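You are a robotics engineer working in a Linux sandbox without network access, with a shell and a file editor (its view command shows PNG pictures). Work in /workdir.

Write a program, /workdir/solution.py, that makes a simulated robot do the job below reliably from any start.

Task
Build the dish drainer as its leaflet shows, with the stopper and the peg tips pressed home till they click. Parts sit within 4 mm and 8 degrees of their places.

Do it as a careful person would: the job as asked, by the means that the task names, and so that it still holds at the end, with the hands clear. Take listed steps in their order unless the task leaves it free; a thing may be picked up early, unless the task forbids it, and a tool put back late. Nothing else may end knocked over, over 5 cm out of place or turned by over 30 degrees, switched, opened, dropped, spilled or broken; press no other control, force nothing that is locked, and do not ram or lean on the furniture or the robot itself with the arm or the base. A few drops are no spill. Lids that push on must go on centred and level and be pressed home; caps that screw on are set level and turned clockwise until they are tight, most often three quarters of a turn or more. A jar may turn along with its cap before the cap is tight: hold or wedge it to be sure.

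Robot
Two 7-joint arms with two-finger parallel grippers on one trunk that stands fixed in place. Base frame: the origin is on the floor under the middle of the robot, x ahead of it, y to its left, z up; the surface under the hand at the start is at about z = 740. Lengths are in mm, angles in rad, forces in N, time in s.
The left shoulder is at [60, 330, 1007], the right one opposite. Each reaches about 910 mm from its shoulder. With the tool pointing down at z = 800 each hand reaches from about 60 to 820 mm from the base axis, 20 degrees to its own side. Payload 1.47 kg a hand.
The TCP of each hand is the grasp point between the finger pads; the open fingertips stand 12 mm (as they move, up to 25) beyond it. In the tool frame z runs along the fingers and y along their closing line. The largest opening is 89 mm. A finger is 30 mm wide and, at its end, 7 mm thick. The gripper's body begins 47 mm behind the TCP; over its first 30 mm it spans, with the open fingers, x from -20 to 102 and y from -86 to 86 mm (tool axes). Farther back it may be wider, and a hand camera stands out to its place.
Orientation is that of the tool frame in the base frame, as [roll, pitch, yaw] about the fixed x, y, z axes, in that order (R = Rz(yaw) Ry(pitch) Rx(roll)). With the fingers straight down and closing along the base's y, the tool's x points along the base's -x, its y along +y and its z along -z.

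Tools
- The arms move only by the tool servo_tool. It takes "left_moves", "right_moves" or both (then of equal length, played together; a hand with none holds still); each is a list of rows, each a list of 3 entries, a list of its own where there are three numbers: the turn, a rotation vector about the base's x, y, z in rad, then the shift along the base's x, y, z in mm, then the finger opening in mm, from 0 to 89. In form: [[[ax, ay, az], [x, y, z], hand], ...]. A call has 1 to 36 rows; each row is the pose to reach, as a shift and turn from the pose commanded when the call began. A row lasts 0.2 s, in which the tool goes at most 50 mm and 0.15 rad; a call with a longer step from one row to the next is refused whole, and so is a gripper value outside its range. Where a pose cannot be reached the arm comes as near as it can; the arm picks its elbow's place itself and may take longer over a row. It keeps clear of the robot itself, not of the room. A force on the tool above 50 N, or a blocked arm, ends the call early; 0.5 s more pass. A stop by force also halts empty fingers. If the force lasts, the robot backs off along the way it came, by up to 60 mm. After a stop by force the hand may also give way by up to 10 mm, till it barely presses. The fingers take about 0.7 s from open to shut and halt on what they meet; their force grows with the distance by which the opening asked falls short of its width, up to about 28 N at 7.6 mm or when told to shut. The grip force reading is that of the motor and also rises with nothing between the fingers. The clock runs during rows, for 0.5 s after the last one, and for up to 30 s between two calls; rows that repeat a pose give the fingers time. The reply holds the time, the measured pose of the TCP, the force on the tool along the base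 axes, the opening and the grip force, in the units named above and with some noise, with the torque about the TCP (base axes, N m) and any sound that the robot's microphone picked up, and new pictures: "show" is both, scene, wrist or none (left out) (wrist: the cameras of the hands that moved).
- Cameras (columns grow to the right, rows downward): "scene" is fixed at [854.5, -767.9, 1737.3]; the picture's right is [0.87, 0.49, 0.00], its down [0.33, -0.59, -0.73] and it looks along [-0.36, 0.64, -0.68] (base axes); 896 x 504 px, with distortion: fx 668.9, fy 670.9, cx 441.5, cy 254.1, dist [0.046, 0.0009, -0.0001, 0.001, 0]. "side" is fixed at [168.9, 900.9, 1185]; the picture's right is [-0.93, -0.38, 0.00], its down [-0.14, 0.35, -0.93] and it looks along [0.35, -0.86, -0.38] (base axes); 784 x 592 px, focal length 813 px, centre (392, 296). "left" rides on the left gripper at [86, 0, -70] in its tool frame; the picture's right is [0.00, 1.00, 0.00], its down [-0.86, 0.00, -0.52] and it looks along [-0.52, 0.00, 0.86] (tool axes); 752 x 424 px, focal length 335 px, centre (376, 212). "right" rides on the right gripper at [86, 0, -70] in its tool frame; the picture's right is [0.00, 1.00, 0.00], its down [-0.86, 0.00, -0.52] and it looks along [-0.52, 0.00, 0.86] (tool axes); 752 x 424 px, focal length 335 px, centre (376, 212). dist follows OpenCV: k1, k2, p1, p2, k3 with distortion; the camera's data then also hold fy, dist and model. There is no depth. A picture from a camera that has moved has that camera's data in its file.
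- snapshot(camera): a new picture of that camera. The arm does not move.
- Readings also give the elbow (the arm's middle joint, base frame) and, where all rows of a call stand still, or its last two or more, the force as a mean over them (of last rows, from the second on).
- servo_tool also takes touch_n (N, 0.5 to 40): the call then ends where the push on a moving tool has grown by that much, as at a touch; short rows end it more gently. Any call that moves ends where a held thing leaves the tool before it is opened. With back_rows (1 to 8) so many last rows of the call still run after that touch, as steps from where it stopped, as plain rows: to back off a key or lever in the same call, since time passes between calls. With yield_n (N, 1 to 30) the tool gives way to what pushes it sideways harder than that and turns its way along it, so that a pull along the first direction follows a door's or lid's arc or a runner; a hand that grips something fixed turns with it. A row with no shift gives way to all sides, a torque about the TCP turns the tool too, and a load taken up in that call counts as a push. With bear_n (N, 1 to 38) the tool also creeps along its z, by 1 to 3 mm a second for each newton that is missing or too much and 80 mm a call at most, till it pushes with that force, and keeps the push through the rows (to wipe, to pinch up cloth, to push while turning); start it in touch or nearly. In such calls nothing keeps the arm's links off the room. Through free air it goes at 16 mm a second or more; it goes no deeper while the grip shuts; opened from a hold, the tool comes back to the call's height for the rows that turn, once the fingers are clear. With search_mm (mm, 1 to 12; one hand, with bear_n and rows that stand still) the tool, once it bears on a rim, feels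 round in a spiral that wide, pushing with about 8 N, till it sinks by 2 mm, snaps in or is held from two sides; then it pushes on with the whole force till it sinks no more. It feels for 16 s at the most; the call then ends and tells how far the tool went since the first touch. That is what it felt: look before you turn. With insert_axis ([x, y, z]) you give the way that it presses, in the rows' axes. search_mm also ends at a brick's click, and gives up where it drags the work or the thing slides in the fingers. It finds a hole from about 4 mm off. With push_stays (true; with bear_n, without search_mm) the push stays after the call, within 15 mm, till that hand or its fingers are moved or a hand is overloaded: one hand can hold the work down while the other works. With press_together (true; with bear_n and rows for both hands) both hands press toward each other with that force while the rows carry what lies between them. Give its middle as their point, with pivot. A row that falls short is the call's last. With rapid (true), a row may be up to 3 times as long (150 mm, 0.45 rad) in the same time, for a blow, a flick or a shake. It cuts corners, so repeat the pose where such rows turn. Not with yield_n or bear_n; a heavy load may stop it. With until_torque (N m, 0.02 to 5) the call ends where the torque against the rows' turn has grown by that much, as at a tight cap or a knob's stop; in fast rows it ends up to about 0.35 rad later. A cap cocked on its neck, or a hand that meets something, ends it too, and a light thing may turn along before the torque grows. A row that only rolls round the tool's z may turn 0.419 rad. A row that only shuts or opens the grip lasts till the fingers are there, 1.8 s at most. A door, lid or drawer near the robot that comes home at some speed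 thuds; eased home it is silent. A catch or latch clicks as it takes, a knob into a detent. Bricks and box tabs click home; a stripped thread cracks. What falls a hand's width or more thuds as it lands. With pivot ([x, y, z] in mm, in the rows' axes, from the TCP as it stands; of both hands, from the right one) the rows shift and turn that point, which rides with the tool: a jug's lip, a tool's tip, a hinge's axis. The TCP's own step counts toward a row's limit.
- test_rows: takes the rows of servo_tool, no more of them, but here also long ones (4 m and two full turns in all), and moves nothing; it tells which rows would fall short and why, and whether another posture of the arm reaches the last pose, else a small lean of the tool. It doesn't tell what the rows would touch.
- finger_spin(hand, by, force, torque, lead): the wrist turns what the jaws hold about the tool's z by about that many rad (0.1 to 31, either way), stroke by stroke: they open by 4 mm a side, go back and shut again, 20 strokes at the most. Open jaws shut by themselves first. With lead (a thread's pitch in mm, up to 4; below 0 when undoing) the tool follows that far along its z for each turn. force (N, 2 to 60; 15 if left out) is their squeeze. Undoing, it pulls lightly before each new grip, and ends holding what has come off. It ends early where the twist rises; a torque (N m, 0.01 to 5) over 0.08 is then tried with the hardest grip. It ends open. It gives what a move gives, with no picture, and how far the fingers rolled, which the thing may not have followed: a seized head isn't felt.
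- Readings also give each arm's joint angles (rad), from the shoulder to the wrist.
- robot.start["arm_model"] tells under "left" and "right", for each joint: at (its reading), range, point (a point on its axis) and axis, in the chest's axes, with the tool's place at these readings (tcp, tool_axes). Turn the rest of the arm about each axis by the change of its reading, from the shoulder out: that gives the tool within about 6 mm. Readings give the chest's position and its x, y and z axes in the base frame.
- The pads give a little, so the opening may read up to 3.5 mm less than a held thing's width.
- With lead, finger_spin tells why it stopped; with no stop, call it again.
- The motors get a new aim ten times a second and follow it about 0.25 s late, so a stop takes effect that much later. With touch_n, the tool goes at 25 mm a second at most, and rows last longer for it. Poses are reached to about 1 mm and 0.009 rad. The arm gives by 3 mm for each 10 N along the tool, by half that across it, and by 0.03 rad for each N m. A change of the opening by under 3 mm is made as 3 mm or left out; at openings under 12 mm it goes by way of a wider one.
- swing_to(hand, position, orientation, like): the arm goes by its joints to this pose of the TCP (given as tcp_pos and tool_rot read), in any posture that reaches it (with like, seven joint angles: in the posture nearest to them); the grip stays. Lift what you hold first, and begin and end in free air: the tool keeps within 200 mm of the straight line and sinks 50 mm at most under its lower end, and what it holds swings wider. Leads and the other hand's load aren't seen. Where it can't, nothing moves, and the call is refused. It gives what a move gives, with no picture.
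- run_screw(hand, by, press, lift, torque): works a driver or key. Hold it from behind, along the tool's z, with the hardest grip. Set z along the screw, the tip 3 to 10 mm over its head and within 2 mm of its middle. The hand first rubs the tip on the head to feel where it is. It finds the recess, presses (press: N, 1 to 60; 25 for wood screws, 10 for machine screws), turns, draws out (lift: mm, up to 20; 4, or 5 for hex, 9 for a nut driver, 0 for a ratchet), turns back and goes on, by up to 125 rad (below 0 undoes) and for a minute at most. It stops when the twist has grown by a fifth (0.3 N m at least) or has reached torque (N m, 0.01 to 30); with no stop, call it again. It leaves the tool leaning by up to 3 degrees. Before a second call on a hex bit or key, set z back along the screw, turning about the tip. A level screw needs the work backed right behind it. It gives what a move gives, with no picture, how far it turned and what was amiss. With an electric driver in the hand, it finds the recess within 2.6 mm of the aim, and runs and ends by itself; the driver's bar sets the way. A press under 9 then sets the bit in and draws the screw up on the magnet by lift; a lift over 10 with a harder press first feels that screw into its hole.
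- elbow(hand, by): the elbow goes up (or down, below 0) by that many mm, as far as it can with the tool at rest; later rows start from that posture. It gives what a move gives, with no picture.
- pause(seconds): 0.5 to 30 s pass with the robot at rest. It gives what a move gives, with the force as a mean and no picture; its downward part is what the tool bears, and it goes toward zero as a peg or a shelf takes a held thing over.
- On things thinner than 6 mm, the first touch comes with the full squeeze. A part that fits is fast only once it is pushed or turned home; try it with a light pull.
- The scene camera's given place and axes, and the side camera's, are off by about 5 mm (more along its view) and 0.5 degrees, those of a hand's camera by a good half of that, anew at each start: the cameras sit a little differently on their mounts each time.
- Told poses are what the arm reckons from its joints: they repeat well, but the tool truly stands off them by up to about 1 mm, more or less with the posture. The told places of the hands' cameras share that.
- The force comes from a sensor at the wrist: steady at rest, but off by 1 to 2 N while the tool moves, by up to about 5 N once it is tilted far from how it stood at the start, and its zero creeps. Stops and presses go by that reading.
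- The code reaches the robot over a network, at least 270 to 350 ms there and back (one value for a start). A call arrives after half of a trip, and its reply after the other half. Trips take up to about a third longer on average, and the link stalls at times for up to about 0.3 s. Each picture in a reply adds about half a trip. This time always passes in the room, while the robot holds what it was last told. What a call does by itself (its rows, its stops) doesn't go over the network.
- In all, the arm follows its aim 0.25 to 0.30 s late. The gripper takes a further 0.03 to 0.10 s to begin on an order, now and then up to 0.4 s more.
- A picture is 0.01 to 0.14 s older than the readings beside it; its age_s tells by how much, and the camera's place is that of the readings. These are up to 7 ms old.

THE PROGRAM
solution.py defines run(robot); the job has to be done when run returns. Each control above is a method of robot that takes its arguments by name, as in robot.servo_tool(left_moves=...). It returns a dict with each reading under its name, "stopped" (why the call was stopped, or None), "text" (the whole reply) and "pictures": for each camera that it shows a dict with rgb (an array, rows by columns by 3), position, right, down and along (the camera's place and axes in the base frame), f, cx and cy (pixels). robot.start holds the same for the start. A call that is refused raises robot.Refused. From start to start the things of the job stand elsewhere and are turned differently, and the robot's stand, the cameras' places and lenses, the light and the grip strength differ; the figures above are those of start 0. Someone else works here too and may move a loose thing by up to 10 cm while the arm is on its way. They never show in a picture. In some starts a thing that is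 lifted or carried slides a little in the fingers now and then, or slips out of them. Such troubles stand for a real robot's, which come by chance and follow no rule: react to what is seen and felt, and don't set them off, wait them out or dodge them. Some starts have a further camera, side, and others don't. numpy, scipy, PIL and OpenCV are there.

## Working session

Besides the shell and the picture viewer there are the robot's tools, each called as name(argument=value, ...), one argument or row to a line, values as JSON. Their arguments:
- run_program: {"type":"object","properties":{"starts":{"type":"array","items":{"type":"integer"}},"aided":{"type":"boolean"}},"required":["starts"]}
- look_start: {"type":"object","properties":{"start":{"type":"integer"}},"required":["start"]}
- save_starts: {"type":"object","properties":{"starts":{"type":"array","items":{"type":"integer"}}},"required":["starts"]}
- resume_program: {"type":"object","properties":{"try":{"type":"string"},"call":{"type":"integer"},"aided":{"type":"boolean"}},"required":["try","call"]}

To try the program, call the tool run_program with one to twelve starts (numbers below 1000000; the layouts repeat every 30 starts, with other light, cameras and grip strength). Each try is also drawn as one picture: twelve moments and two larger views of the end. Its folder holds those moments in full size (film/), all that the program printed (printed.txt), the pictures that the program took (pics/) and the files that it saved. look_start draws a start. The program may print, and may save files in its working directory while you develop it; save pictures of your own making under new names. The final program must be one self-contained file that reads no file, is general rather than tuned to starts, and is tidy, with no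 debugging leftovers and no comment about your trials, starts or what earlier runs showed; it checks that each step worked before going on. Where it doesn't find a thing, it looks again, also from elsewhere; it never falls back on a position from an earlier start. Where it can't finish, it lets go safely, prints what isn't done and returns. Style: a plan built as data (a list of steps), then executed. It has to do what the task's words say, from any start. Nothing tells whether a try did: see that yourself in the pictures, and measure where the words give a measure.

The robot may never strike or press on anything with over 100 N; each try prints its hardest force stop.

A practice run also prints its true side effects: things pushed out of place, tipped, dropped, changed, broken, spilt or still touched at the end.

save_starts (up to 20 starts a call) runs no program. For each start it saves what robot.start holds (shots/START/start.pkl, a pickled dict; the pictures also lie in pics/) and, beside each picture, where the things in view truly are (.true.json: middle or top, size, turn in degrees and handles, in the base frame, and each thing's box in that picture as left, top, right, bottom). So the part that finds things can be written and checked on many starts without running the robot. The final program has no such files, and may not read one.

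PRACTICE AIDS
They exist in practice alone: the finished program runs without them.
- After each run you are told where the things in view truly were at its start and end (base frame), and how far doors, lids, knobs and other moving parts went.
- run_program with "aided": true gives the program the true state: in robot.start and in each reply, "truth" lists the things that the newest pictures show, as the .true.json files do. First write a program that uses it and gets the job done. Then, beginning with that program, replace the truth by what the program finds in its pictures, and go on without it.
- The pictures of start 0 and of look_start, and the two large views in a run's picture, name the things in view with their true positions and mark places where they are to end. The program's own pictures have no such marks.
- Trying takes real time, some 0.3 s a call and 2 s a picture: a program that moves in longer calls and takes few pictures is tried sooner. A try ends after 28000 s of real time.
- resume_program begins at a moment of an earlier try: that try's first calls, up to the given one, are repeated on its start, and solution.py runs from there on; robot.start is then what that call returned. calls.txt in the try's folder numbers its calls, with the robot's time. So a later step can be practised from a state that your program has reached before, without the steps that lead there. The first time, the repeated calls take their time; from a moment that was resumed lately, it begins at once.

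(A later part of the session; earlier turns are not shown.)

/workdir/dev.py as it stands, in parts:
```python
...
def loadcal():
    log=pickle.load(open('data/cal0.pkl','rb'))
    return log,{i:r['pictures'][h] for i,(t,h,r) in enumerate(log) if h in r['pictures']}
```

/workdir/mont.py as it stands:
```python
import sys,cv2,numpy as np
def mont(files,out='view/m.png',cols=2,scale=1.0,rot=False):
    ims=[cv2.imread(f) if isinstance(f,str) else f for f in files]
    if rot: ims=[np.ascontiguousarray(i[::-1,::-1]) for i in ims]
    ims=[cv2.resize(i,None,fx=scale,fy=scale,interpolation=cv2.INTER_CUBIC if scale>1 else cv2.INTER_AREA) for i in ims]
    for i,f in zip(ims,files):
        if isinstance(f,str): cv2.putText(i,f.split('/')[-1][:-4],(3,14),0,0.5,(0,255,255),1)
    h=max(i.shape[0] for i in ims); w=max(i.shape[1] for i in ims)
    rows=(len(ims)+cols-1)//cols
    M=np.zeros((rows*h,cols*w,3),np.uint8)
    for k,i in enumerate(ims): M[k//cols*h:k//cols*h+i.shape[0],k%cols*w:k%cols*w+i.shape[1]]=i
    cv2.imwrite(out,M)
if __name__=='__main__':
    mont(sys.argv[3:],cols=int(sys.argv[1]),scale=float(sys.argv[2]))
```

View /workdir/view/m.png

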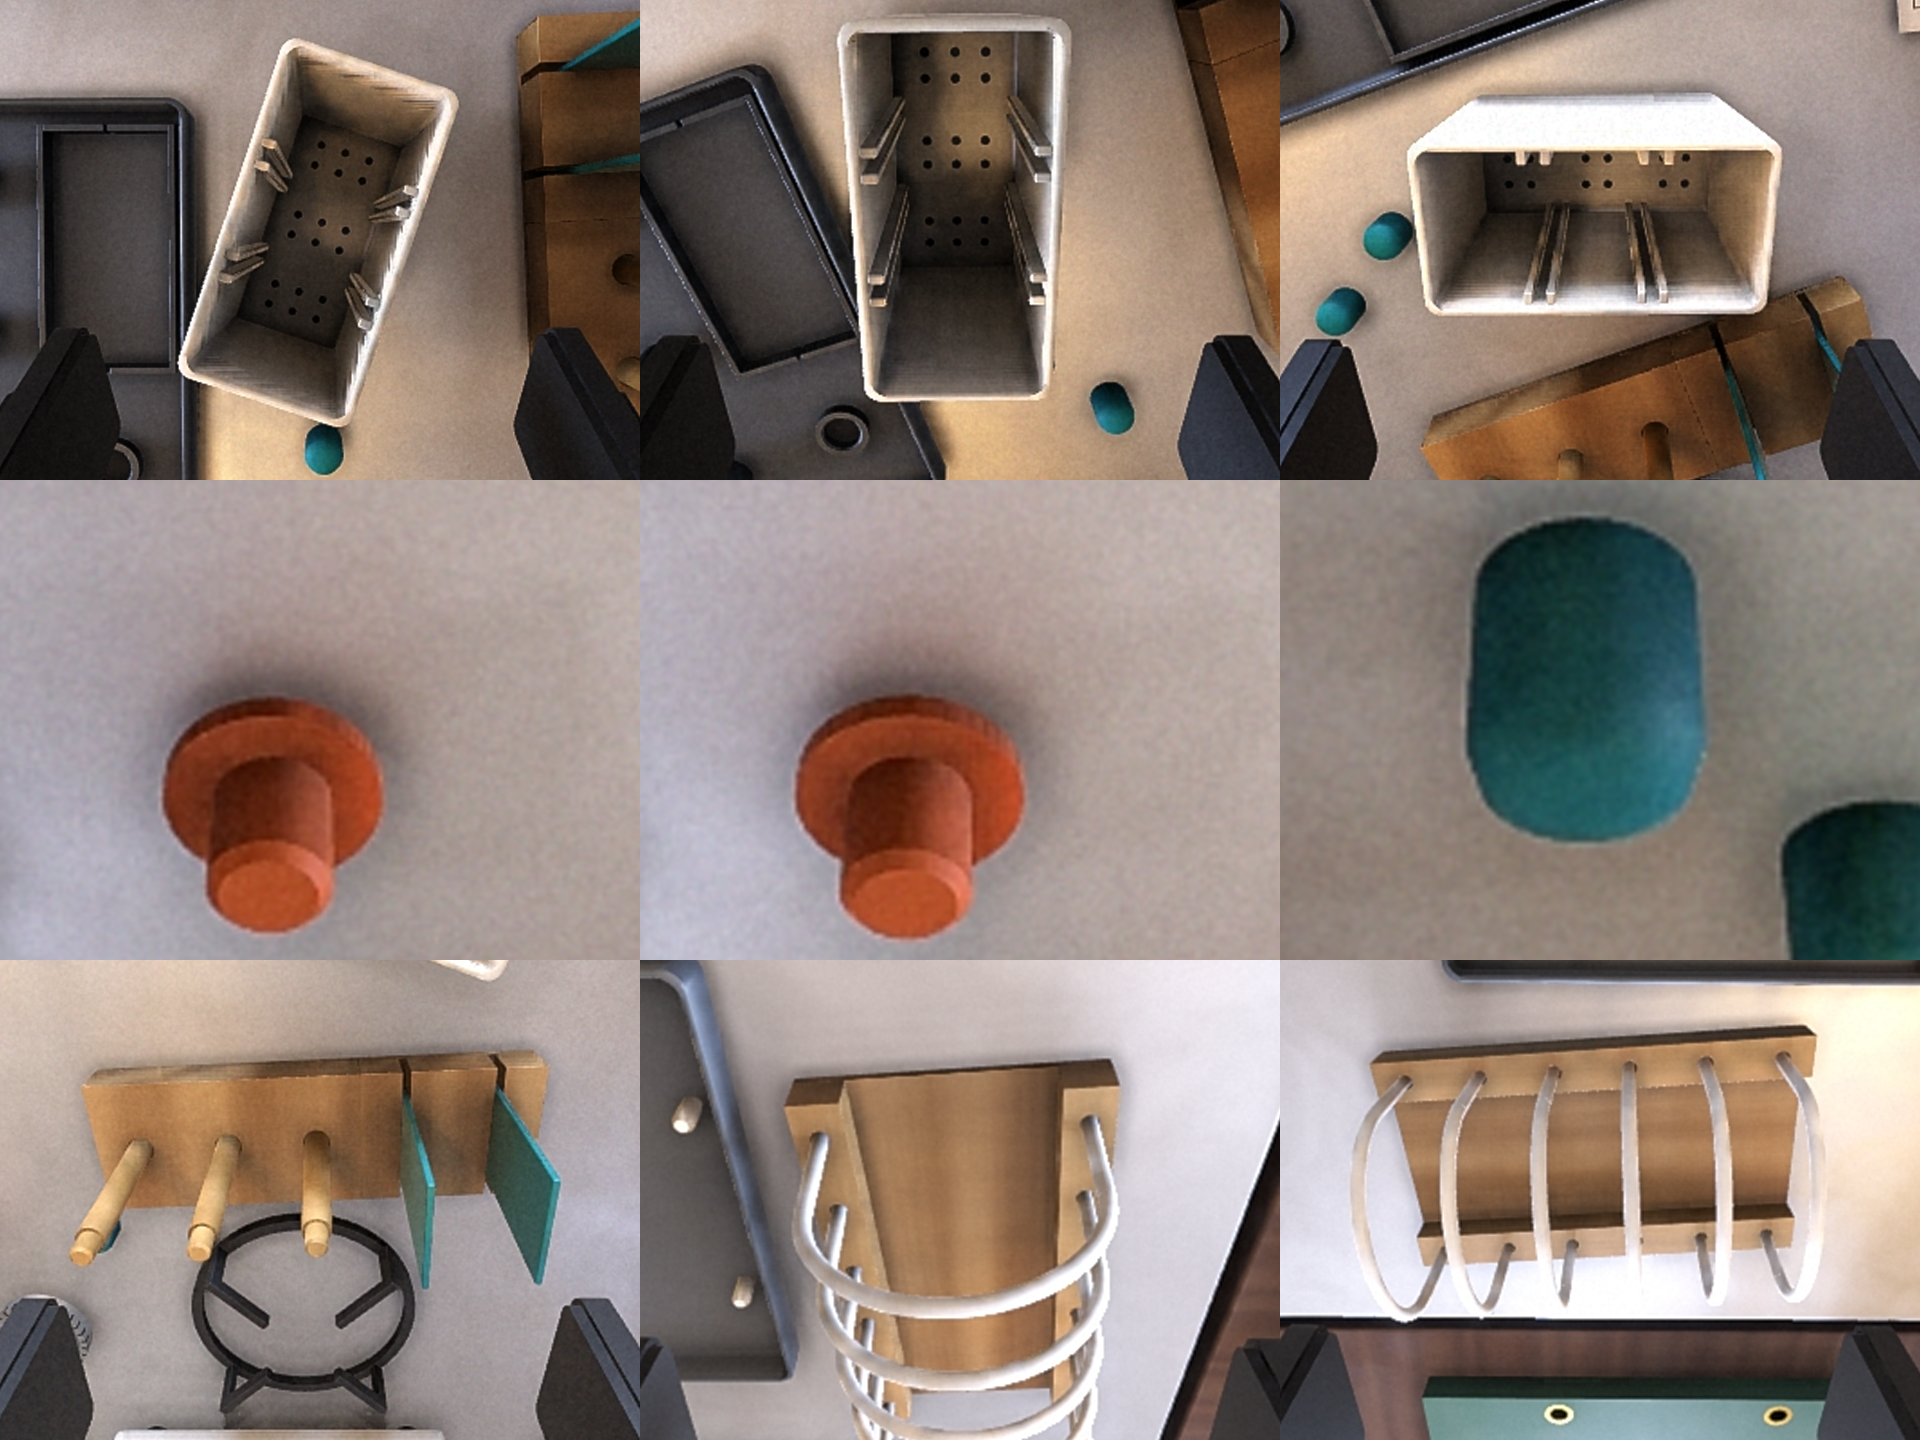

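```bash
cd /workdir; mkdir -p src; cat > src/10_geometry.py <<'EOF'
# ---------------------------------------------------------------- geometry

UP = np.array([0.0, 0.0, 1.0])


def pose(position=(0, 0, 0), rotation=None):
    """A rigid motion as a 4 x 4 matrix."""
    T = np.eye(4)
    T[:3, 3] = position
    if rotation is not None:
        T[:3, :3] = rotation
    return T


def turn(x=0.0, y=0.0, z=0.0):
    """The pose that turns by a rotation vector."""
    return pose(rotation=Rotation.from_rotvec([x, y, z]).as_matrix())


def shift(x=0.0, y=0.0, z=0.0):
    return pose((x, y, z))


def upright(x, y, z, yaw=0.0):
    return shift(x, y, z) @ turn(z=yaw)


def inverse(T):
    return pose(-T[:3, :3].T @ T[:3, 3], T[:3, :3].T)


def apply(T, points):
    return np.asarray(points, float) @ T[:3, :3].T + T[:3, 3]


def rotvec(T):
    return Rotation.from_matrix(T[:3, :3]).as_rotvec()


def twist(six):
    """The pose of a shift and a rotation vector."""
    return shift(*six[:3]) @ turn(*six[3:])


def untwist(T):
    return np.r_[T[:3, 3], rotvec(T)]


def yaw_of(T):
    return math.atan2(T[1, 0], T[0, 0])


def lean_of(T):
    return math.acos(min(1.0, max(-1.0, T[2, 2])))


def norm(v):
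    return float(np.linalg.norm(v))


def unit(v):
    return v / np.maximum(np.linalg.norm(v, axis=-1, keepdims=True), 1e-9)


def wrap(angle, period=2 * math.pi):
    return (angle + period / 2) % period - period / 2


def circle(radius, z, x=0.0, y=0.0, n=24):
    a = np.arange(n) * 2 * math.pi / n
    return np.c_[x + radius * np.cos(a), y + radius * np.sin(a), np.full(n, float(z))]


def oblong(half_x, half_y, z, corner=0.0, x=0.0, y=0.0):
    """A level rectangle with round corners, anticlockwise from above."""
    points = []
    for k, (sx, sy) in enumerate([(1, 1), (-1, 1), (-1, -1), (1, -1)]):
        for a in (np.linspace(0, 1, 5) if corner else [0.5]):
            a = (k + a) * math.pi / 2
            points.append([x + sx * (half_x - corner) + corner * math.cos(a),
                           y + sy * (half_y - corner) + corner * math.sin(a), z])
    return np.array(points, float)


def lathe(profile, x=0.0, y=0.0):
    return np.vstack([circle(r, z, x, y) for r, z in profile])


class Box:
    """A solid box, for clearances and for what hides what."""

    def __init__(self, T, half):
        self.T, self.half = T, np.asarray(half, float)

    @staticmethod
    def between(low, high):
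        low, high = np.asarray(low, float), np.asarray(high, float)
        return Box(pose((low + high) / 2), np.abs(high - low) / 2)

    def moved(self, T):
        return Box(T @ self.T, self.half)

    def local(self, points):
        return (points - self.T[:3, 3]) @ self.T[:3, :3]

    def distance(self, points):
        """Signed distance of each point from the surface."""
        d = np.abs(self.local(points)) - self.half
        return np.linalg.norm(np.maximum(d, 0), axis=-1) + np.minimum(d.max(axis=-1), 0)

    def hides(self, eye, points, margin=0.0):
        """Which of the points have this box between them and the eye."""
        start = self.local(eye)
        ray = self.local(points) - start
        ray[np.abs(ray) < 1e-9] = 1e-9
        a, b = (-self.half - margin - start) / ray, (self.half + margin - start) / ray
        enter, leave = np.minimum(a, b).max(axis=-1), np.maximum(a, b).min(axis=-1)
        return (enter < leave) & (leave > 0) & (enter < 1 - (2 + 2 * margin) / np.linalg.norm(ray, axis=-1))

    def skin(self, step):
        """Points spread over the surface."""
        axes = [np.linspace(-h, h, max(2, math.ceil(2 * h / step) + 1)) for h in self.half]
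        grid = np.stack(np.meshgrid(*axes), -1).reshape(-1, 3)
        return apply(self.T, grid[(np.abs(grid) > self.half - 1e-6).any(axis=1)])


EOF
cat > geo.py <<'EOF'
import math,cv2,numpy as np
from scipy.spatial.transform import Rotation
exec(open('/workdir/src/10_geometry.py').read())
from dev import *
from scipy.optimize import least_squares
CH={'light':(1/3,1/3,1/3),'teal':(-1,.55,.45),'red':(1,-.6,-.4),'wood':(.7,.3,-1),'blue':(0,0,1)}
def E(kind,pts,ch='light',pol=0,rad=0): return dict(kind=kind,pts=pts if kind=='outline' else [pts],ch=ch,pol=pol,rad=rad)
def prj(cam,X):
    q=(X-cam[:3,3])@cam[:3,:3]; return np.stack([376+334.9*q[...,0]/q[...,2],212+334.9*q[...,1]/q[...,2]],-1)
def fingers(op):
    ext=55*math.sqrt(1-((op/2-9)/55)**2)-42.04
    return [Box.between((-17,s*(op/2-1),-60),(17,s*(op/2+16),ext+14)) for s in (-1,1)]+[Box.between((-25,-86,-90),(25,86,-20))]
def sample(e,T,cam,step=3):
    P=apply(T,np.vstack(e['pts'])); uv=prj(cam,P); segs=[];hulls=[];o=0
    if (((P-cam[:3,3])@cam[:3,2])<10).any(): return None
    for k,p in enumerate(e['pts']):
        n=len(p)
        if e['kind']=='outline':
            idx=cv2.convexHull(uv[o:o+n].astype(np.float32),returnPoints=False,clockwise=False)[:,0]+o; hulls.append(uv[idx].astype(np.float32)); idx=np.r_[idx,idx[0]]
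        elif e['kind']=='loop': idx=np.r_[np.arange(n),0][::-1]
        else: idx=np.arange(n)[::-1]
        o+=n
        L=np.r_[0,np.cumsum(np.linalg.norm(np.diff(uv[idx],axis=0),axis=1))]
        m=min(max(8,int(L[-1]/step)),160); s=(np.arange(m)+.5)*L[-1]/m
        j=np.clip(np.searchsorted(L,s)-1,0,len(idx)-2)
        segs.append((idx[j],idx[j+1],(s-L[j])/np.maximum(L[j+1]-L[j],1e-9),np.full(m,k)))
    a,b,t,k=[np.concatenate(x) for x in zip(*segs)]
    d=unit(uv[b]-uv[a]); n=np.c_[d[:,1],-d[:,0]]
    X=P[a]+(P[b]-P[a])*t[:,None]; D=np.zeros_like(X)
    if e['kind']=='tube':
        D=unit(np.cross(P[b]-P[a],X-cam[:3,3])); D*=np.sign(((prj(cam,X+D)-prj(cam,X))*n).sum(1))[:,None]
        a,b,t,n,D,X=np.r_[a,a],np.r_[b,b],np.r_[t,t],np.r_[n,-n],np.r_[D,-D],np.r_[X,X]
    X=X+D*e['rad']; keep=np.ones(len(a),bool)
    if len(hulls)>1:
        u=prj(cam,X)
        for i in range(len(a)): keep[i]=all(cv2.pointPolygonTest(h,tuple(map(float,u[i])),True)<-1.5 for j,h in enumerate(hulls) if j!=k[i])
    return a[keep],b[keep],t[keep],n[keep],D[keep],X[keep]
def measure(img,u,n,L,pol,thr=3):
    off=np.arange(-L-1,L+1.01,.5); tg=np.c_[-n[:,1],n[:,0]]; prof=0
    for s in (-1,0,1):
        q=(u[:,None]+n[:,None]*off[None,:,None]+tg[:,None]*s-.5).astype(np.float32)
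        prof=prof+cv2.remap(img,q[...,0],q[...,1],cv2.INTER_CUBIC,borderMode=cv2.BORDER_REPLICATE)/3
    g=(prof[:,2:]-prof[:,:-2]); g=np.abs(g) if pol==0 else -pol*g; off=off[1:-1]
    pk=(g[:,1:-1]>=g[:,:-2])&(g[:,1:-1]>g[:,2:])
    sc=np.where(pk,g[:,1:-1],0)*np.exp(-(off[1:-1]/L)**2); j=sc.argmax(1)+1; i=np.arange(len(u))
    y0,y1,y2=g[i,j-1],g[i,j],g[i,j+1]
    d=off[j]+.25*(y0-y2)/np.minimum(y0-2*y1+y2,-1e-6)
    return d,np.where(sc.max(1)>thr,y1,0)
class Cal:
    def __init__(s,log,par,objs,use='cam'):
        s.log,s.par,s.objs,s.use=log,par,objs,use; s.img={}
    def cam(s,i,par):
        t,h,r=s.log[i]; p=r['pictures'][h]
        if s.use=='cam':
            T=pose(p['position'],Rotation.from_matrix(np.array([p['right'],p['down'],p['along']]).T).as_matrix())
        else:
            T=s.tool(i)@pose((86,0,-70),Rotation.from_matrix(np.array([[0,1,0],[-.8556,0,-.5176],[-.5176,0,.8556]]).T).as_matrix())
        return T@twist([par[h+str(k)]*(1 if k<3 else .001) for k in range(6)])
    def tool(s,i):
        t,h,r=s.log[i]; return pose(r[h+'_tcp_pos'],Rotation.from_euler('xyz',r[h+'_tool_rot']).as_matrix())
    def ch(s,i,c):
        if (i,c) not in s.img:
            t,h,r=s.log[i]; s.img[i,c]=cv2.GaussianBlur(r['pictures'][h]['rgb'].astype(np.float32)@np.float32(CH[c]),(0,0),.6)
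        return s.img[i,c]
    def observe(s,names,L):
        s.obs=[]
        for nm in names:
            fn,views=s.objs[nm]; T,edges=fn(s.par)
            for i in views:
                cam=s.cam(i,s.par); h=s.log[i][1]
                occ=[b.moved(s.tool(i)) for b in fingers(s.log[i][2][h+'_opening'])]
                for k,e in enumerate(edges):
                    r=sample(e,T,cam)
                    if r is None or not len(r[0]): continue
                    a,b,t,n,D,X=r; u=prj(cam,X)
                    ok=(u>4).all(1)&(u<(748,420)).all(1)
                    for bx in occ: ok&=~bx.hides(cam[:3,3],X)
                    if not ok.any(): continue
                    a,b,t,n,D,u=a[ok],b[ok],t[ok],n[ok],D[ok],u[ok]
                    d,g=measure(s.ch(i,e['ch']),u,n,L,e['pol'],2); ok=g>0
                    if ok.any(): s.obs.append((nm,i,k,a[ok],b[ok],t[ok],n[ok],D[ok],(u+n*d[:,None])[ok],np.minimum(g[ok]/10,1)))
    def res(s,par,split=False):
        M={nm:s.objs[nm][0](par) for nm in {o[0] for o in s.obs}}; C={i:s.cam(i,par) for i in {o[1] for o in s.obs}}; W={}; out=[]
        for nm,i,k,a,b,t,n,D,m,w in s.obs:
            T,ed=M[nm]
            if (nm,k) not in W: W[nm,k]=apply(T,np.vstack(ed[k]['pts']))
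            P=W[nm,k]; X=P[a]+(P[b]-P[a])*t[:,None]+D*ed[k]['rad']
            out.append(((prj(C[i],X)-m)*n).sum(1)*w)
        return out if split else np.concatenate(out)
    def solve(s,names,free,Ls):
        for L in Ls:
            s.observe(names,L); x0=np.array([s.par[k] for k in free],float)
            f=lambda x:np.r_[s.res({**s.par,**dict(zip(free,x))}),(x-x0)*.3]
            x=x0.copy()
            r0=f(x); J=np.array([(f(x+np.eye(len(x))[k]*.02)-r0)/.02 for k in range(len(x))]).T; dx=np.zeros(len(x))
            for it in range(12):
                r=r0+J@dx; w=1/(1+(r/(max(L/5,.35)))**2); w[-len(x):]=1
                dx=-np.linalg.solve(J.T@(J*w[:,None]),J.T@(w*r0))
            s.par.update(zip(free,map(float,x+dx))); r=s.res(s.par)
        print(names,'n',len(r),'med',np.median(np.abs(r)).round(3),{k:round(s.par[k],2) for k in free})
    def draw(s,names,i,X,w,h,sc,gamma=1):
        t,hd,r=s.log[i]; cam=s.cam(i,s.par); u,v=prj(cam,np.array(X,float))
        M=np.array([[sc,0,w/2-sc*(u-.5)],[0,sc,h/2-sc*(v-.5)]])
        im=cv2.warpAffine(r['pictures'][hd]['rgb'][...,::-1].copy(),M,(w,h),flags=cv2.INTER_CUBIC); im=(255*(im/255.)**gamma).astype(np.uint8)
        for nm in names:
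            T,edges=s.objs[nm][0](s.par)
            for e in edges:
                q=sample(e,T,cam)
                if q is None: continue
                for p in (prj(cam,q[5])-(u,v))*sc+(w/2,h/2): cv2.circle(im,(int(p[0]*16),int(p[1]*16)),14,(0,255,0),-1,cv2.LINE_AA,4)
        return im
EOF
cat > cal1.py <<'EOF'
from geo import *
import sys
log,P=loadcal()
par={h+str(k):0. for h in('left','right') for k in range(6)}
par.update(tx=449,ty=118,ta=-90*17.45,hx=181,hy=110,hz=16,hc=8,bx=179,by=108,p1=29,p2=-163,py=50,pr=4,pt=2.7,ph=19,ps=17,fl=3,sx=77,sy=75,sr=6.3,sh=27,so=10.5,st=28,dx=138,dy=-65,dr=9,dh=12,do=13,
 rx=284,ry=254,ra=-93*17.45,rl=105,rw=10,rh=20,re=96,rer=4.6,rp=29,rr=3.6,ex=138,ey=42,ew=31,el=57,eh=16)
def tray(p):
    ed=[E('outline',[np.vstack([oblong(p['hx'],p['hy'],p['hz'],p['hc']),oblong(p['bx'],p['by'],0,p['hc'])])],'light',-1)]
    ed+=[E('outline',[lathe([(p['pr'],p['fl']),(p['pr'],p['ps']),(p['pt'],p['ph'])],x,y)],'light',1) for x in (p['p1'],p['p2']) for y in (p['py'],-p['py'])]
    ed+=[E('loop',circle(p['sr'],p['sh'],p['sx'],y*p['sy']),'light',-1) for y in (-1,0,1)]
    ed+=[E('loop',circle(p['so'],p['st'],p['sx'],y*p['sy']),'light',1) for y in (-1,0,1)]
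    ed+=[E('loop',circle(p['dr'],p['dh'],p['dx'],p['dy']),'light',-1),E('loop',circle(p['do'],p['dh'],p['dx'],p['dy']),'light',1)]
    ed+=[E('loop',oblong(p['ew'],p['el'],p['eh'],0,p['ex'],p['ey']),'light',1)]
    return upright(p['tx'],p['ty'],740,p['ta']/1000),ed
def rail(p):
    ed=[E('outline',[np.vstack([oblong(p['rl'],p['rw'],z) for z in (0,p['rh'])])],'wood',1)]
    ed+=[E('loop',circle(p['rer'],p['rh'],x*p['re']),'light',-1) for x in (-1,1)]
    ed+=[E('loop',circle(p['rr'],p['rh'],(k-2.5)*p['rp']),'light',-1) for k in range(6)]
    return upright(p['rx'],p['ry'],740,p['ra']/1000),ed
objs=dict(tray=(tray,list(range(1,18))+list(range(34,41))),rail=(rail,[25,26,27,28]))
if __name__=='__main__':
  for use in ('tcp','cam'):
    c=Cal(log,dict(par),objs,use); he=[k for k in par if k[:-1] in('left','right')]
    c.solve(['tray','rail'],he+['tx','ty','ta','rx','ry','ra'],[10,8,6,4])
    c.solve(['tray','rail'],[k for k in par if k not in('rh','rl')],[5,4,3,2,2,2])
  pickle.dump(c.par,open('data/par1.pkl','wb'))
  mont([c.draw(['tray'],16,[440,10,760],950,700,2.4,.6),c.draw(['tray'],38,[460,60,760],950,700,2.4,.6)])
EOF
time python3 cal1.py
```

```text
['tray', 'rail'] n 8698 med 0.778 {'left0': 0.88, 'left1': -1.92, 'left2': 3.6, 'left3': 1.23, 'left4': 3.09, 'left5': -3.7, 'right0': -0.39, 'right1': -0.19, 'right2': 1.71, 'right3': -8.14, 'right4': 5.37, 'right5': 0.79, 'tx': 451.77, 'ty': 114.52, 'ta': -1569.39, 'rx': 283.67, 'ry': 254.4, 'ra': -1620.99}
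['tray', 'rail'] n 9289 med 0.166 {'left0': 1.25, 'left1': -1.88, 'left2': 1.09, 'left3': 2.28, 'left4': 1.98, 'left5': -2.19, 'right0': -0.05, 'right1': 1.05, 'right2': -1.45, 'right3': -2.49, 'right4': 4.23, 'right5': 0.85, 'tx': 451.79, 'ty': 114.76, 'ta': -1570.76, 'hx': 179.95, 'hy': 110.33, 'hz': 20.62, 'hc': 7.97, 'bx': 182.83, 'by': 108.96, 'p1': 28.47, 'p2': -163.62, 'py': 50.05, 'pr': 4.1, 'pt': 3.56, 'ph': 17.89, 'ps': 16.57, 'fl': 5.35, 'sx': 74.57, 'sy': 72.11, 'sr': 6.23, 'sh': 25.8, 'so': 10.65, 'st': 26.92, 'dx': 140.77, 'dy': -62.14, 'dr': 8.92, 'dh': 10.43, 'do': 13.14, 'rx': 283.58, 'ry': 254.16, 'ra': -1622.33, 'rw': 9.98, 're': 96.15, 'rer': 4.28, 'rp': 29.05, 'rr': 3.48, 'ex': 140.58, 'ey': 42.14, 'ew': 32.01, 'el': 57.82, 'eh': 13.67}
['tray', 'rail'] n 8734 med 0.856 {'left0': -0.09, 'left1': -1.81, 'left2': 3.74, 'left3': 0.56, 'left4': 6.27, 'left5': -6.09, 'right0': 0.14, 'right1': -0.6, 'right2': 2.08, 'right3': -8.12, 'right4': 3.21, 'right5': -3.0, 'tx': 452.3, 'ty': 114.6, 'ta': -1567.35, 'rx': 284.19, 'ry': 254.62, 'ra': -1619.85}
['tray', 'rail'] n 9401 med 0.208 {'left0': 1.1, 'left1': -1.54, 'left2': 1.57, 'left3': 2.14, 'left4': 2.72, 'left5': -3.97, 'right0': 0.02, 'right1': 0.7, 'right2': 0.39, 'right3': -2.64, 'right4': 3.08, 'right5': -0.8, 'tx': 452.29, 'ty': 114.82, 'ta': -1570.05, 'hx': 179.78, 'hy': 110.2, 'hz': 20.41, 'hc': 8.05, 'bx': 182.47, 'by': 108.82, 'p1': 28.34, 'p2': -163.45, 'py': 50.0, 'pr': 4.09, 'pt': 3.08, 'ph': 18.49, 'ps': 16.39, 'fl': 5.15, 'sx': 74.41, 'sy': 72.04, 'sr': 6.21, 'sh': 25.62, 'so': 10.63, 'st': 26.76, 'dx': 140.53, 'dy': -61.99, 'dr': 8.91, 'dh': 10.46, 'do': 13.11, 'rx': 284.1, 'ry': 254.38, 'ra': -1622.01, 'rw': 9.97, 're': 95.92, 'rer': 4.26, 'rp': 28.98, 'rr': 3.47, 'ex': 140.32, 'ey': 42.08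, 'ew': 31.96, 'el': 57.72, 'eh': 13.54}
real	0m13.899s
user	0m16.114s
sys	0m0.193s
```

View /workdir/view/m.png

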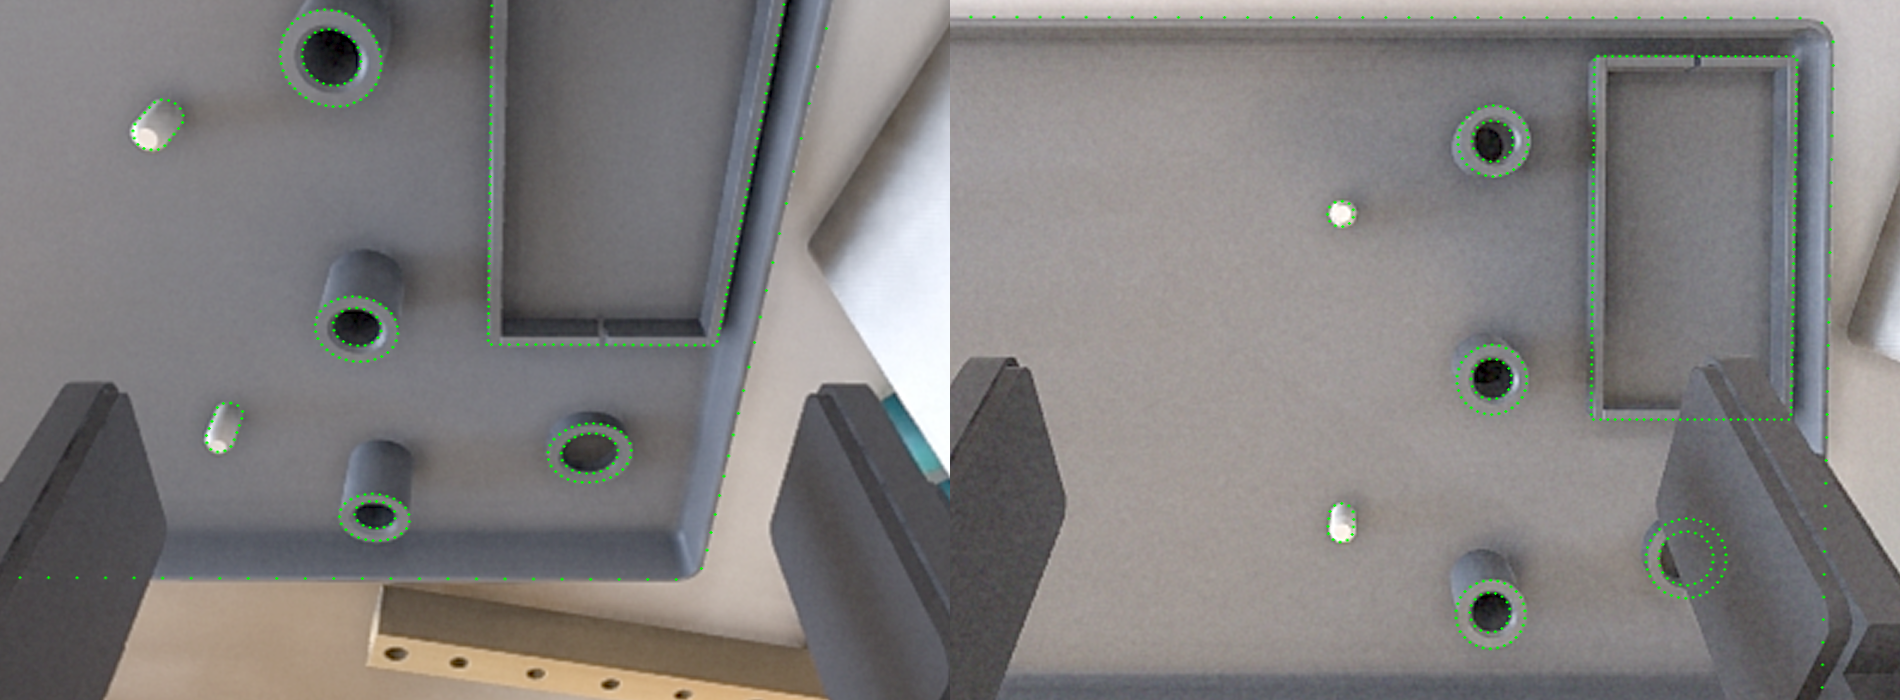

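```bash
cd /workdir; cat > cal2.py <<'EOF'
from cal1 import *
par=pickle.load(open('data/par1.pkl','rb'))
par.update(bx=180,by=110,hz=20,
 ox=502,oy=-124,oa=-109*17.45,ow=28,ol=54,oh=100,oc=5,iw=25.5,il=51.5,ic=2.5,obw=28,obl=54,fz=3,f1=12,f2=35,f3=5,fr=2,rb=17,rg=3.5,rt=1,rz=96,rd=20,
 px=485,py_=-259,pgr=6,pgs=104,pgt=4.5,pgh=119,pgc=3.5,vx=529,vy=-257,va=-87*17.45,vt=0,vw=24,vh=116,
 hpx=405,hpy=379,hpa=4*17.45,hpt=0,hs=50,hh=102,hr=3,he=50,hpx2=585,hpy2=392,hpt2=0,
 tpx=360,tpy=-154,tr=9,ts=14,tr2=7.8,tz2=18,tr3=4.5,th=21,sx_=255,sy_=-325,kr=7,kh=24,kc=5.5,ks=22.5,gr=14,g0=6,g1=9,
 bkx=485,bky=-259,bka=3*17.45,bkl=112,bkw=35,bkh=26,rkx=495,rky=385.5,rka=4*17.45,rkl=108,rkw=60,rkh=20,rki=40)
def holder(p):
    ed=[E('outline',[np.vstack([oblong(p['ow'],p['ol'],p['oh'],p['oc']),oblong(p['obw'],p['obl'],0,p['oc'])])],'light',0),
        E('loop',oblong(p['iw'],p['il'],p['oh'],p['ic']),'light',-1)]
    return upright(p['ox'],p['oy'],740,p['oa']/1000),ed
def holderin(p):
    ed=[E('loop',circle(p['fr'],p['fz'],i*p['f1'],j*p['f2']+k*p['f3']),'light',-1) for i in (-1,0,1) for j in (-1,0,1) for k in (-1,1)]
    ed+=[E('loop',oblong((25.5-p['rd'])/2,p['rt'],p['rz'],0,i*(25.5+p['rd'])/2,j*p['rb']+k*p['rg']),'light',1) for i in(-1,1) for j in(-1,1) for k in(-1,1)]
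    return upright(p['ox'],p['oy'],740,p['oa']/1000),ed
def peg(p):
    return upright(p['px'],p['py_'],740),[E('outline',[lathe([(p['pgr'],26),(p['pgr'],p['pgs'])]),lathe([(p['pgt'],p['pgs']),(p['pgt'],p['pgh']-1),(p['pgc'],p['pgh'])])],'light',0),E('loop',circle(p['pgc'],p['pgh']),'light',0)]
def div(p):
    return upright(p['vx'],p['vy'],800,p['va']/1000)@turn(x=p['vt']/1000)@shift(z=-60),[E('outline',[np.vstack([oblong(p['vw'],1.5,z) for z in (26,p['vh'])])],'teal',1)]
def wire(p):
    a=np.linspace(0,np.pi,25)
    return np.vstack([[0,p['hs'],22],np.c_[a*0,p['hs']*np.cos(a),p['hh']-p['he']+p['he']*np.sin(a)],[0,-p['hs'],22]])
def hoop(p): return upright(p['hpx'],p['hpy'],794,p['hpa']/1000)@turn(y=p['hpt']/1000)@shift(z=-54),[E('tube',wire(p),'blue',1,p['hr'])]
def hoop2(p): return upright(p['hpx2'],p['hpy2'],794,p['hpa']/1000)@turn(y=p['hpt2']/1000)@shift(z=-54),[E('tube',wire(p),'blue',1,p['hr'])]
def tip(p): return upright(p['tpx'],p['tpy'],740),[E('outline',[lathe([(p['tr'],0),(p['tr'],p['ts']),(p['tr2'],p['tz2']),(p['tr3'],p['th'])])],'teal',1)]
def stop(p): return upright(p['sx_'],p['sy_'],740),[E('outline',[lathe([(p['gr'],p['g0']),(p['gr'],p['g1'])]),lathe([(p['kr'],p['g1']),(p['kr'],p['ks']),(p['kc'],p['kh'])])],'red',1),E('loop',circle(p['kc'],p['kh']),'light',1)]
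def block(p): return upright(p['bkx'],p['bky'],740,p['bka']/1000),[E('outline',[np.vstack([oblong(p['bkl'],p['bkw'],z) for z in (0,p['bkh'])])],'wood',1)]
def rack(p): return upright(p['rkx'],p['rky'],740,p['rka']/1000),[E('outline',[np.vstack([oblong(p['rkl'],p['rkw'],z) for z in (0,p['rkh'])])],'wood',1)]
objs.update(holder=(holder,range(41,47)),holderin=(holderin,[41,42,43,45]),peg=(peg,range(47,53)),div=(div,range(47,53)),hoop=(hoop,range(18,25)),hoop2=(hoop2,range(18,24)),tip=(tip,[58,59,41,44,47,48]),stop=(stop,[53,54,55,56]),block=(block,range(47,53)),rack=(rack,range(18,25)))
if __name__=='__main__':
    c=Cal(log,par,objs,'tcp'); he=[k for k in par if k[:-1] in('left','right')]
    c.solve(['tray','rail'],he+'tx ty ta rx ry ra hx hy hz p1 p2 py pr pt ph ps fl sx sy sr sh so st dx dy dr dh do rw rl re rer rp rr ex ey ew el eh'.split(),[4,3,2,2,2])
    S=[8,6,4,3,3,2,2]
    c.solve(['holder'],'ox oy oa'.split(),[6,4]);c.solve(['holder'],'ox oy oa ow ol oh oc iw il obw obl'.split(),S[2:])
    c.solve(['holderin'],'fz f1 f2 f3 fr rb rg rt rz rd'.split(),S[2:])
    c.solve(['peg'],'px py_ pgr pgs pgt pgh pgc'.split(),S[2:])
    c.solve(['div'],'vx vy va vt vw vh'.split(),S)
    c.solve(['hoop','hoop2'],'hpx hpy hpa hpt hs hh hr he hpx2 hpy2 hpt2'.split(),S)
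    c.solve(['tip'],'tpx tpy tr ts tr2 tz2 tr3 th'.split(),S)
    c.solve(['stop'],'sx_ sy_'.split(),[25,20,12,8]); c.solve(['stop'],'sx_ sy_ kr kh kc ks gr g0 g1'.split(),S)
    c.solve(['block'],'bkx bky bka bkl bkw bkh'.split(),[12]+S)
    c.solve(['rack'],'rkx rky rka rkl rkw rkh'.split(),[12]+S)
    pickle.dump(c.par,open('data/par2.pkl','wb'))
    mont([c.draw(['holder','holderin'],42,[502,-124,840],640,480,2.1,1.4),c.draw(['peg','div','block'],49,[485,-259,810],640,480,2.1),c.draw(['hoop','rack'],24,[405,379,800],640,480,2),
    c.draw(['tip'],58,[360,-154,750],640,480,5),c.draw(['stop'],55,[c.par['sx_'],c.par['sy_'],750],640,480,5),c.draw(['hoop','hoop2'],20,[495,385,800],640,480,2)],cols=3)
EOF
time python3 cal2.py
```

```text
['tray', 'rail'] n 9271 med 0.174 {'left0': 1.39, 'left1': -1.88, 'left2': 0.72, 'left3': 2.34, 'left4': 1.54, 'left5': -2.05, 'right0': -0.03, 'right1': 1.0, 'right2': -1.84, 'right3': -2.64, 'right4': 4.19, 'right5': 0.95, 'tx': 451.77, 'ty': 114.83, 'ta': -1570.96, 'rx': 283.56, 'ry': 254.16, 'ra': -1622.43, 'hx': 180.12, 'hy': 110.44, 'hz': 20.77, 'p1': 28.53, 'p2': -163.75, 'py': 50.11, 'pr': 4.11, 'pt': 3.68, 'ph': 17.82, 'ps': 16.5, 'fl': 5.42, 'sx': 74.68, 'sy': 72.21, 'sr': 6.24, 'sh': 25.89, 'so': 10.66, 'st': 27.02, 'dx': 140.96, 'dy': -62.22, 'dr': 8.93, 'dh': 10.5, 'do': 13.15, 'rw': 9.99, 'rl': 105.15, 're': 96.32, 'rer': 4.29, 'rp': 29.1, 'rr': 3.49, 'ex': 140.78, 'ey': 42.19, 'ew': 32.05, 'el': 57.9, 'eh': 13.75}
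['holder'] n 1873 med 0.783 {'ox': 501.77, 'oy': -123.26, 'oa': -1901.2}
['holder'] n 1797 med 0.388 {'ox': 501.87, 'oy': -122.96, 'oa': -1895.07, 'ow': 27.47, 'ol': 54.13, 'oh': 99.29, 'oc': 3.78, 'iw': 24.67, 'il': 51.49, 'obw': 26.6, 'obl': 54.49}
['holderin'] n 804 med 0.532 {'fz': 2.71, 'f1': 11.28, 'f2': 35.27, 'f3': 5.06, 'fr': 1.69, 'rb': 18.14, 'rg': 3.54, 'rt': 1.28, 'rz': 97.18, 'rd': 20.58}
['peg'] n 324 med 0.282 {'px': 485.23, 'py_': -259.15, 'pgr': 6.08, 'pgs': 105.93, 'pgt': 4.57, 'pgh': 117.54, 'pgc': 4.53}
['div'] n 434 med 0.249 {'vx': 529.04, 'vy': -257.12, 'va': -1521.68, 'vt': 21.56, 'vw': 23.9, 'vh': 114.89}
['hoop', 'hoop2'] n 1285 med 0.231 {'hpx': 404.95, 'hpy': 378.68, 'hpa': 72.99, 'hpt': 37.21, 'hs': 50.13, 'hh': 101.39, 'hr': 3.11, 'he': 42.28, 'hpx2': 584.98, 'hpy2': 391.86, 'hpt2': 35.74}
['tip'] n 159 med 0.165 {'tpx': 359.3, 'tpy': -154.13, 'tr': 8.95, 'ts': 15.28, 'tr2': 7.8, 'tz2': 18.45, 'tr3': 5.37, 'th': 19.93}
['stop'] n 218 med 1.704 {'sx_': 270.56, 'sy_': -329.46}
['stop'] n 219 med 0.261 {'sx_': 270.99, 'sy_': -329.57, 'kr': 5.94, 'kh': 22.07, 'kc': 7.08, 'ks': 22.05, 'gr': 13.06, 'g0': 5.12, 'g1': 8.58}
['block'] n 757 med 0.185 {'bkx': 485.22, 'bky': -259.36, 'bka': 47.49, 'bkl': 113.13, 'bkw': 35.0, 'bkh': 24.92}
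['rack'] n 712 med 0.278 {'rkx': 493.01, 'rky': 384.86, 'rka': 73.72, 'rkl': 104.83, 'rkw': 59.97, 'rkh': 20.09}
real	0m6.171s
user	0m6.764s
sys	0m0.248s
```

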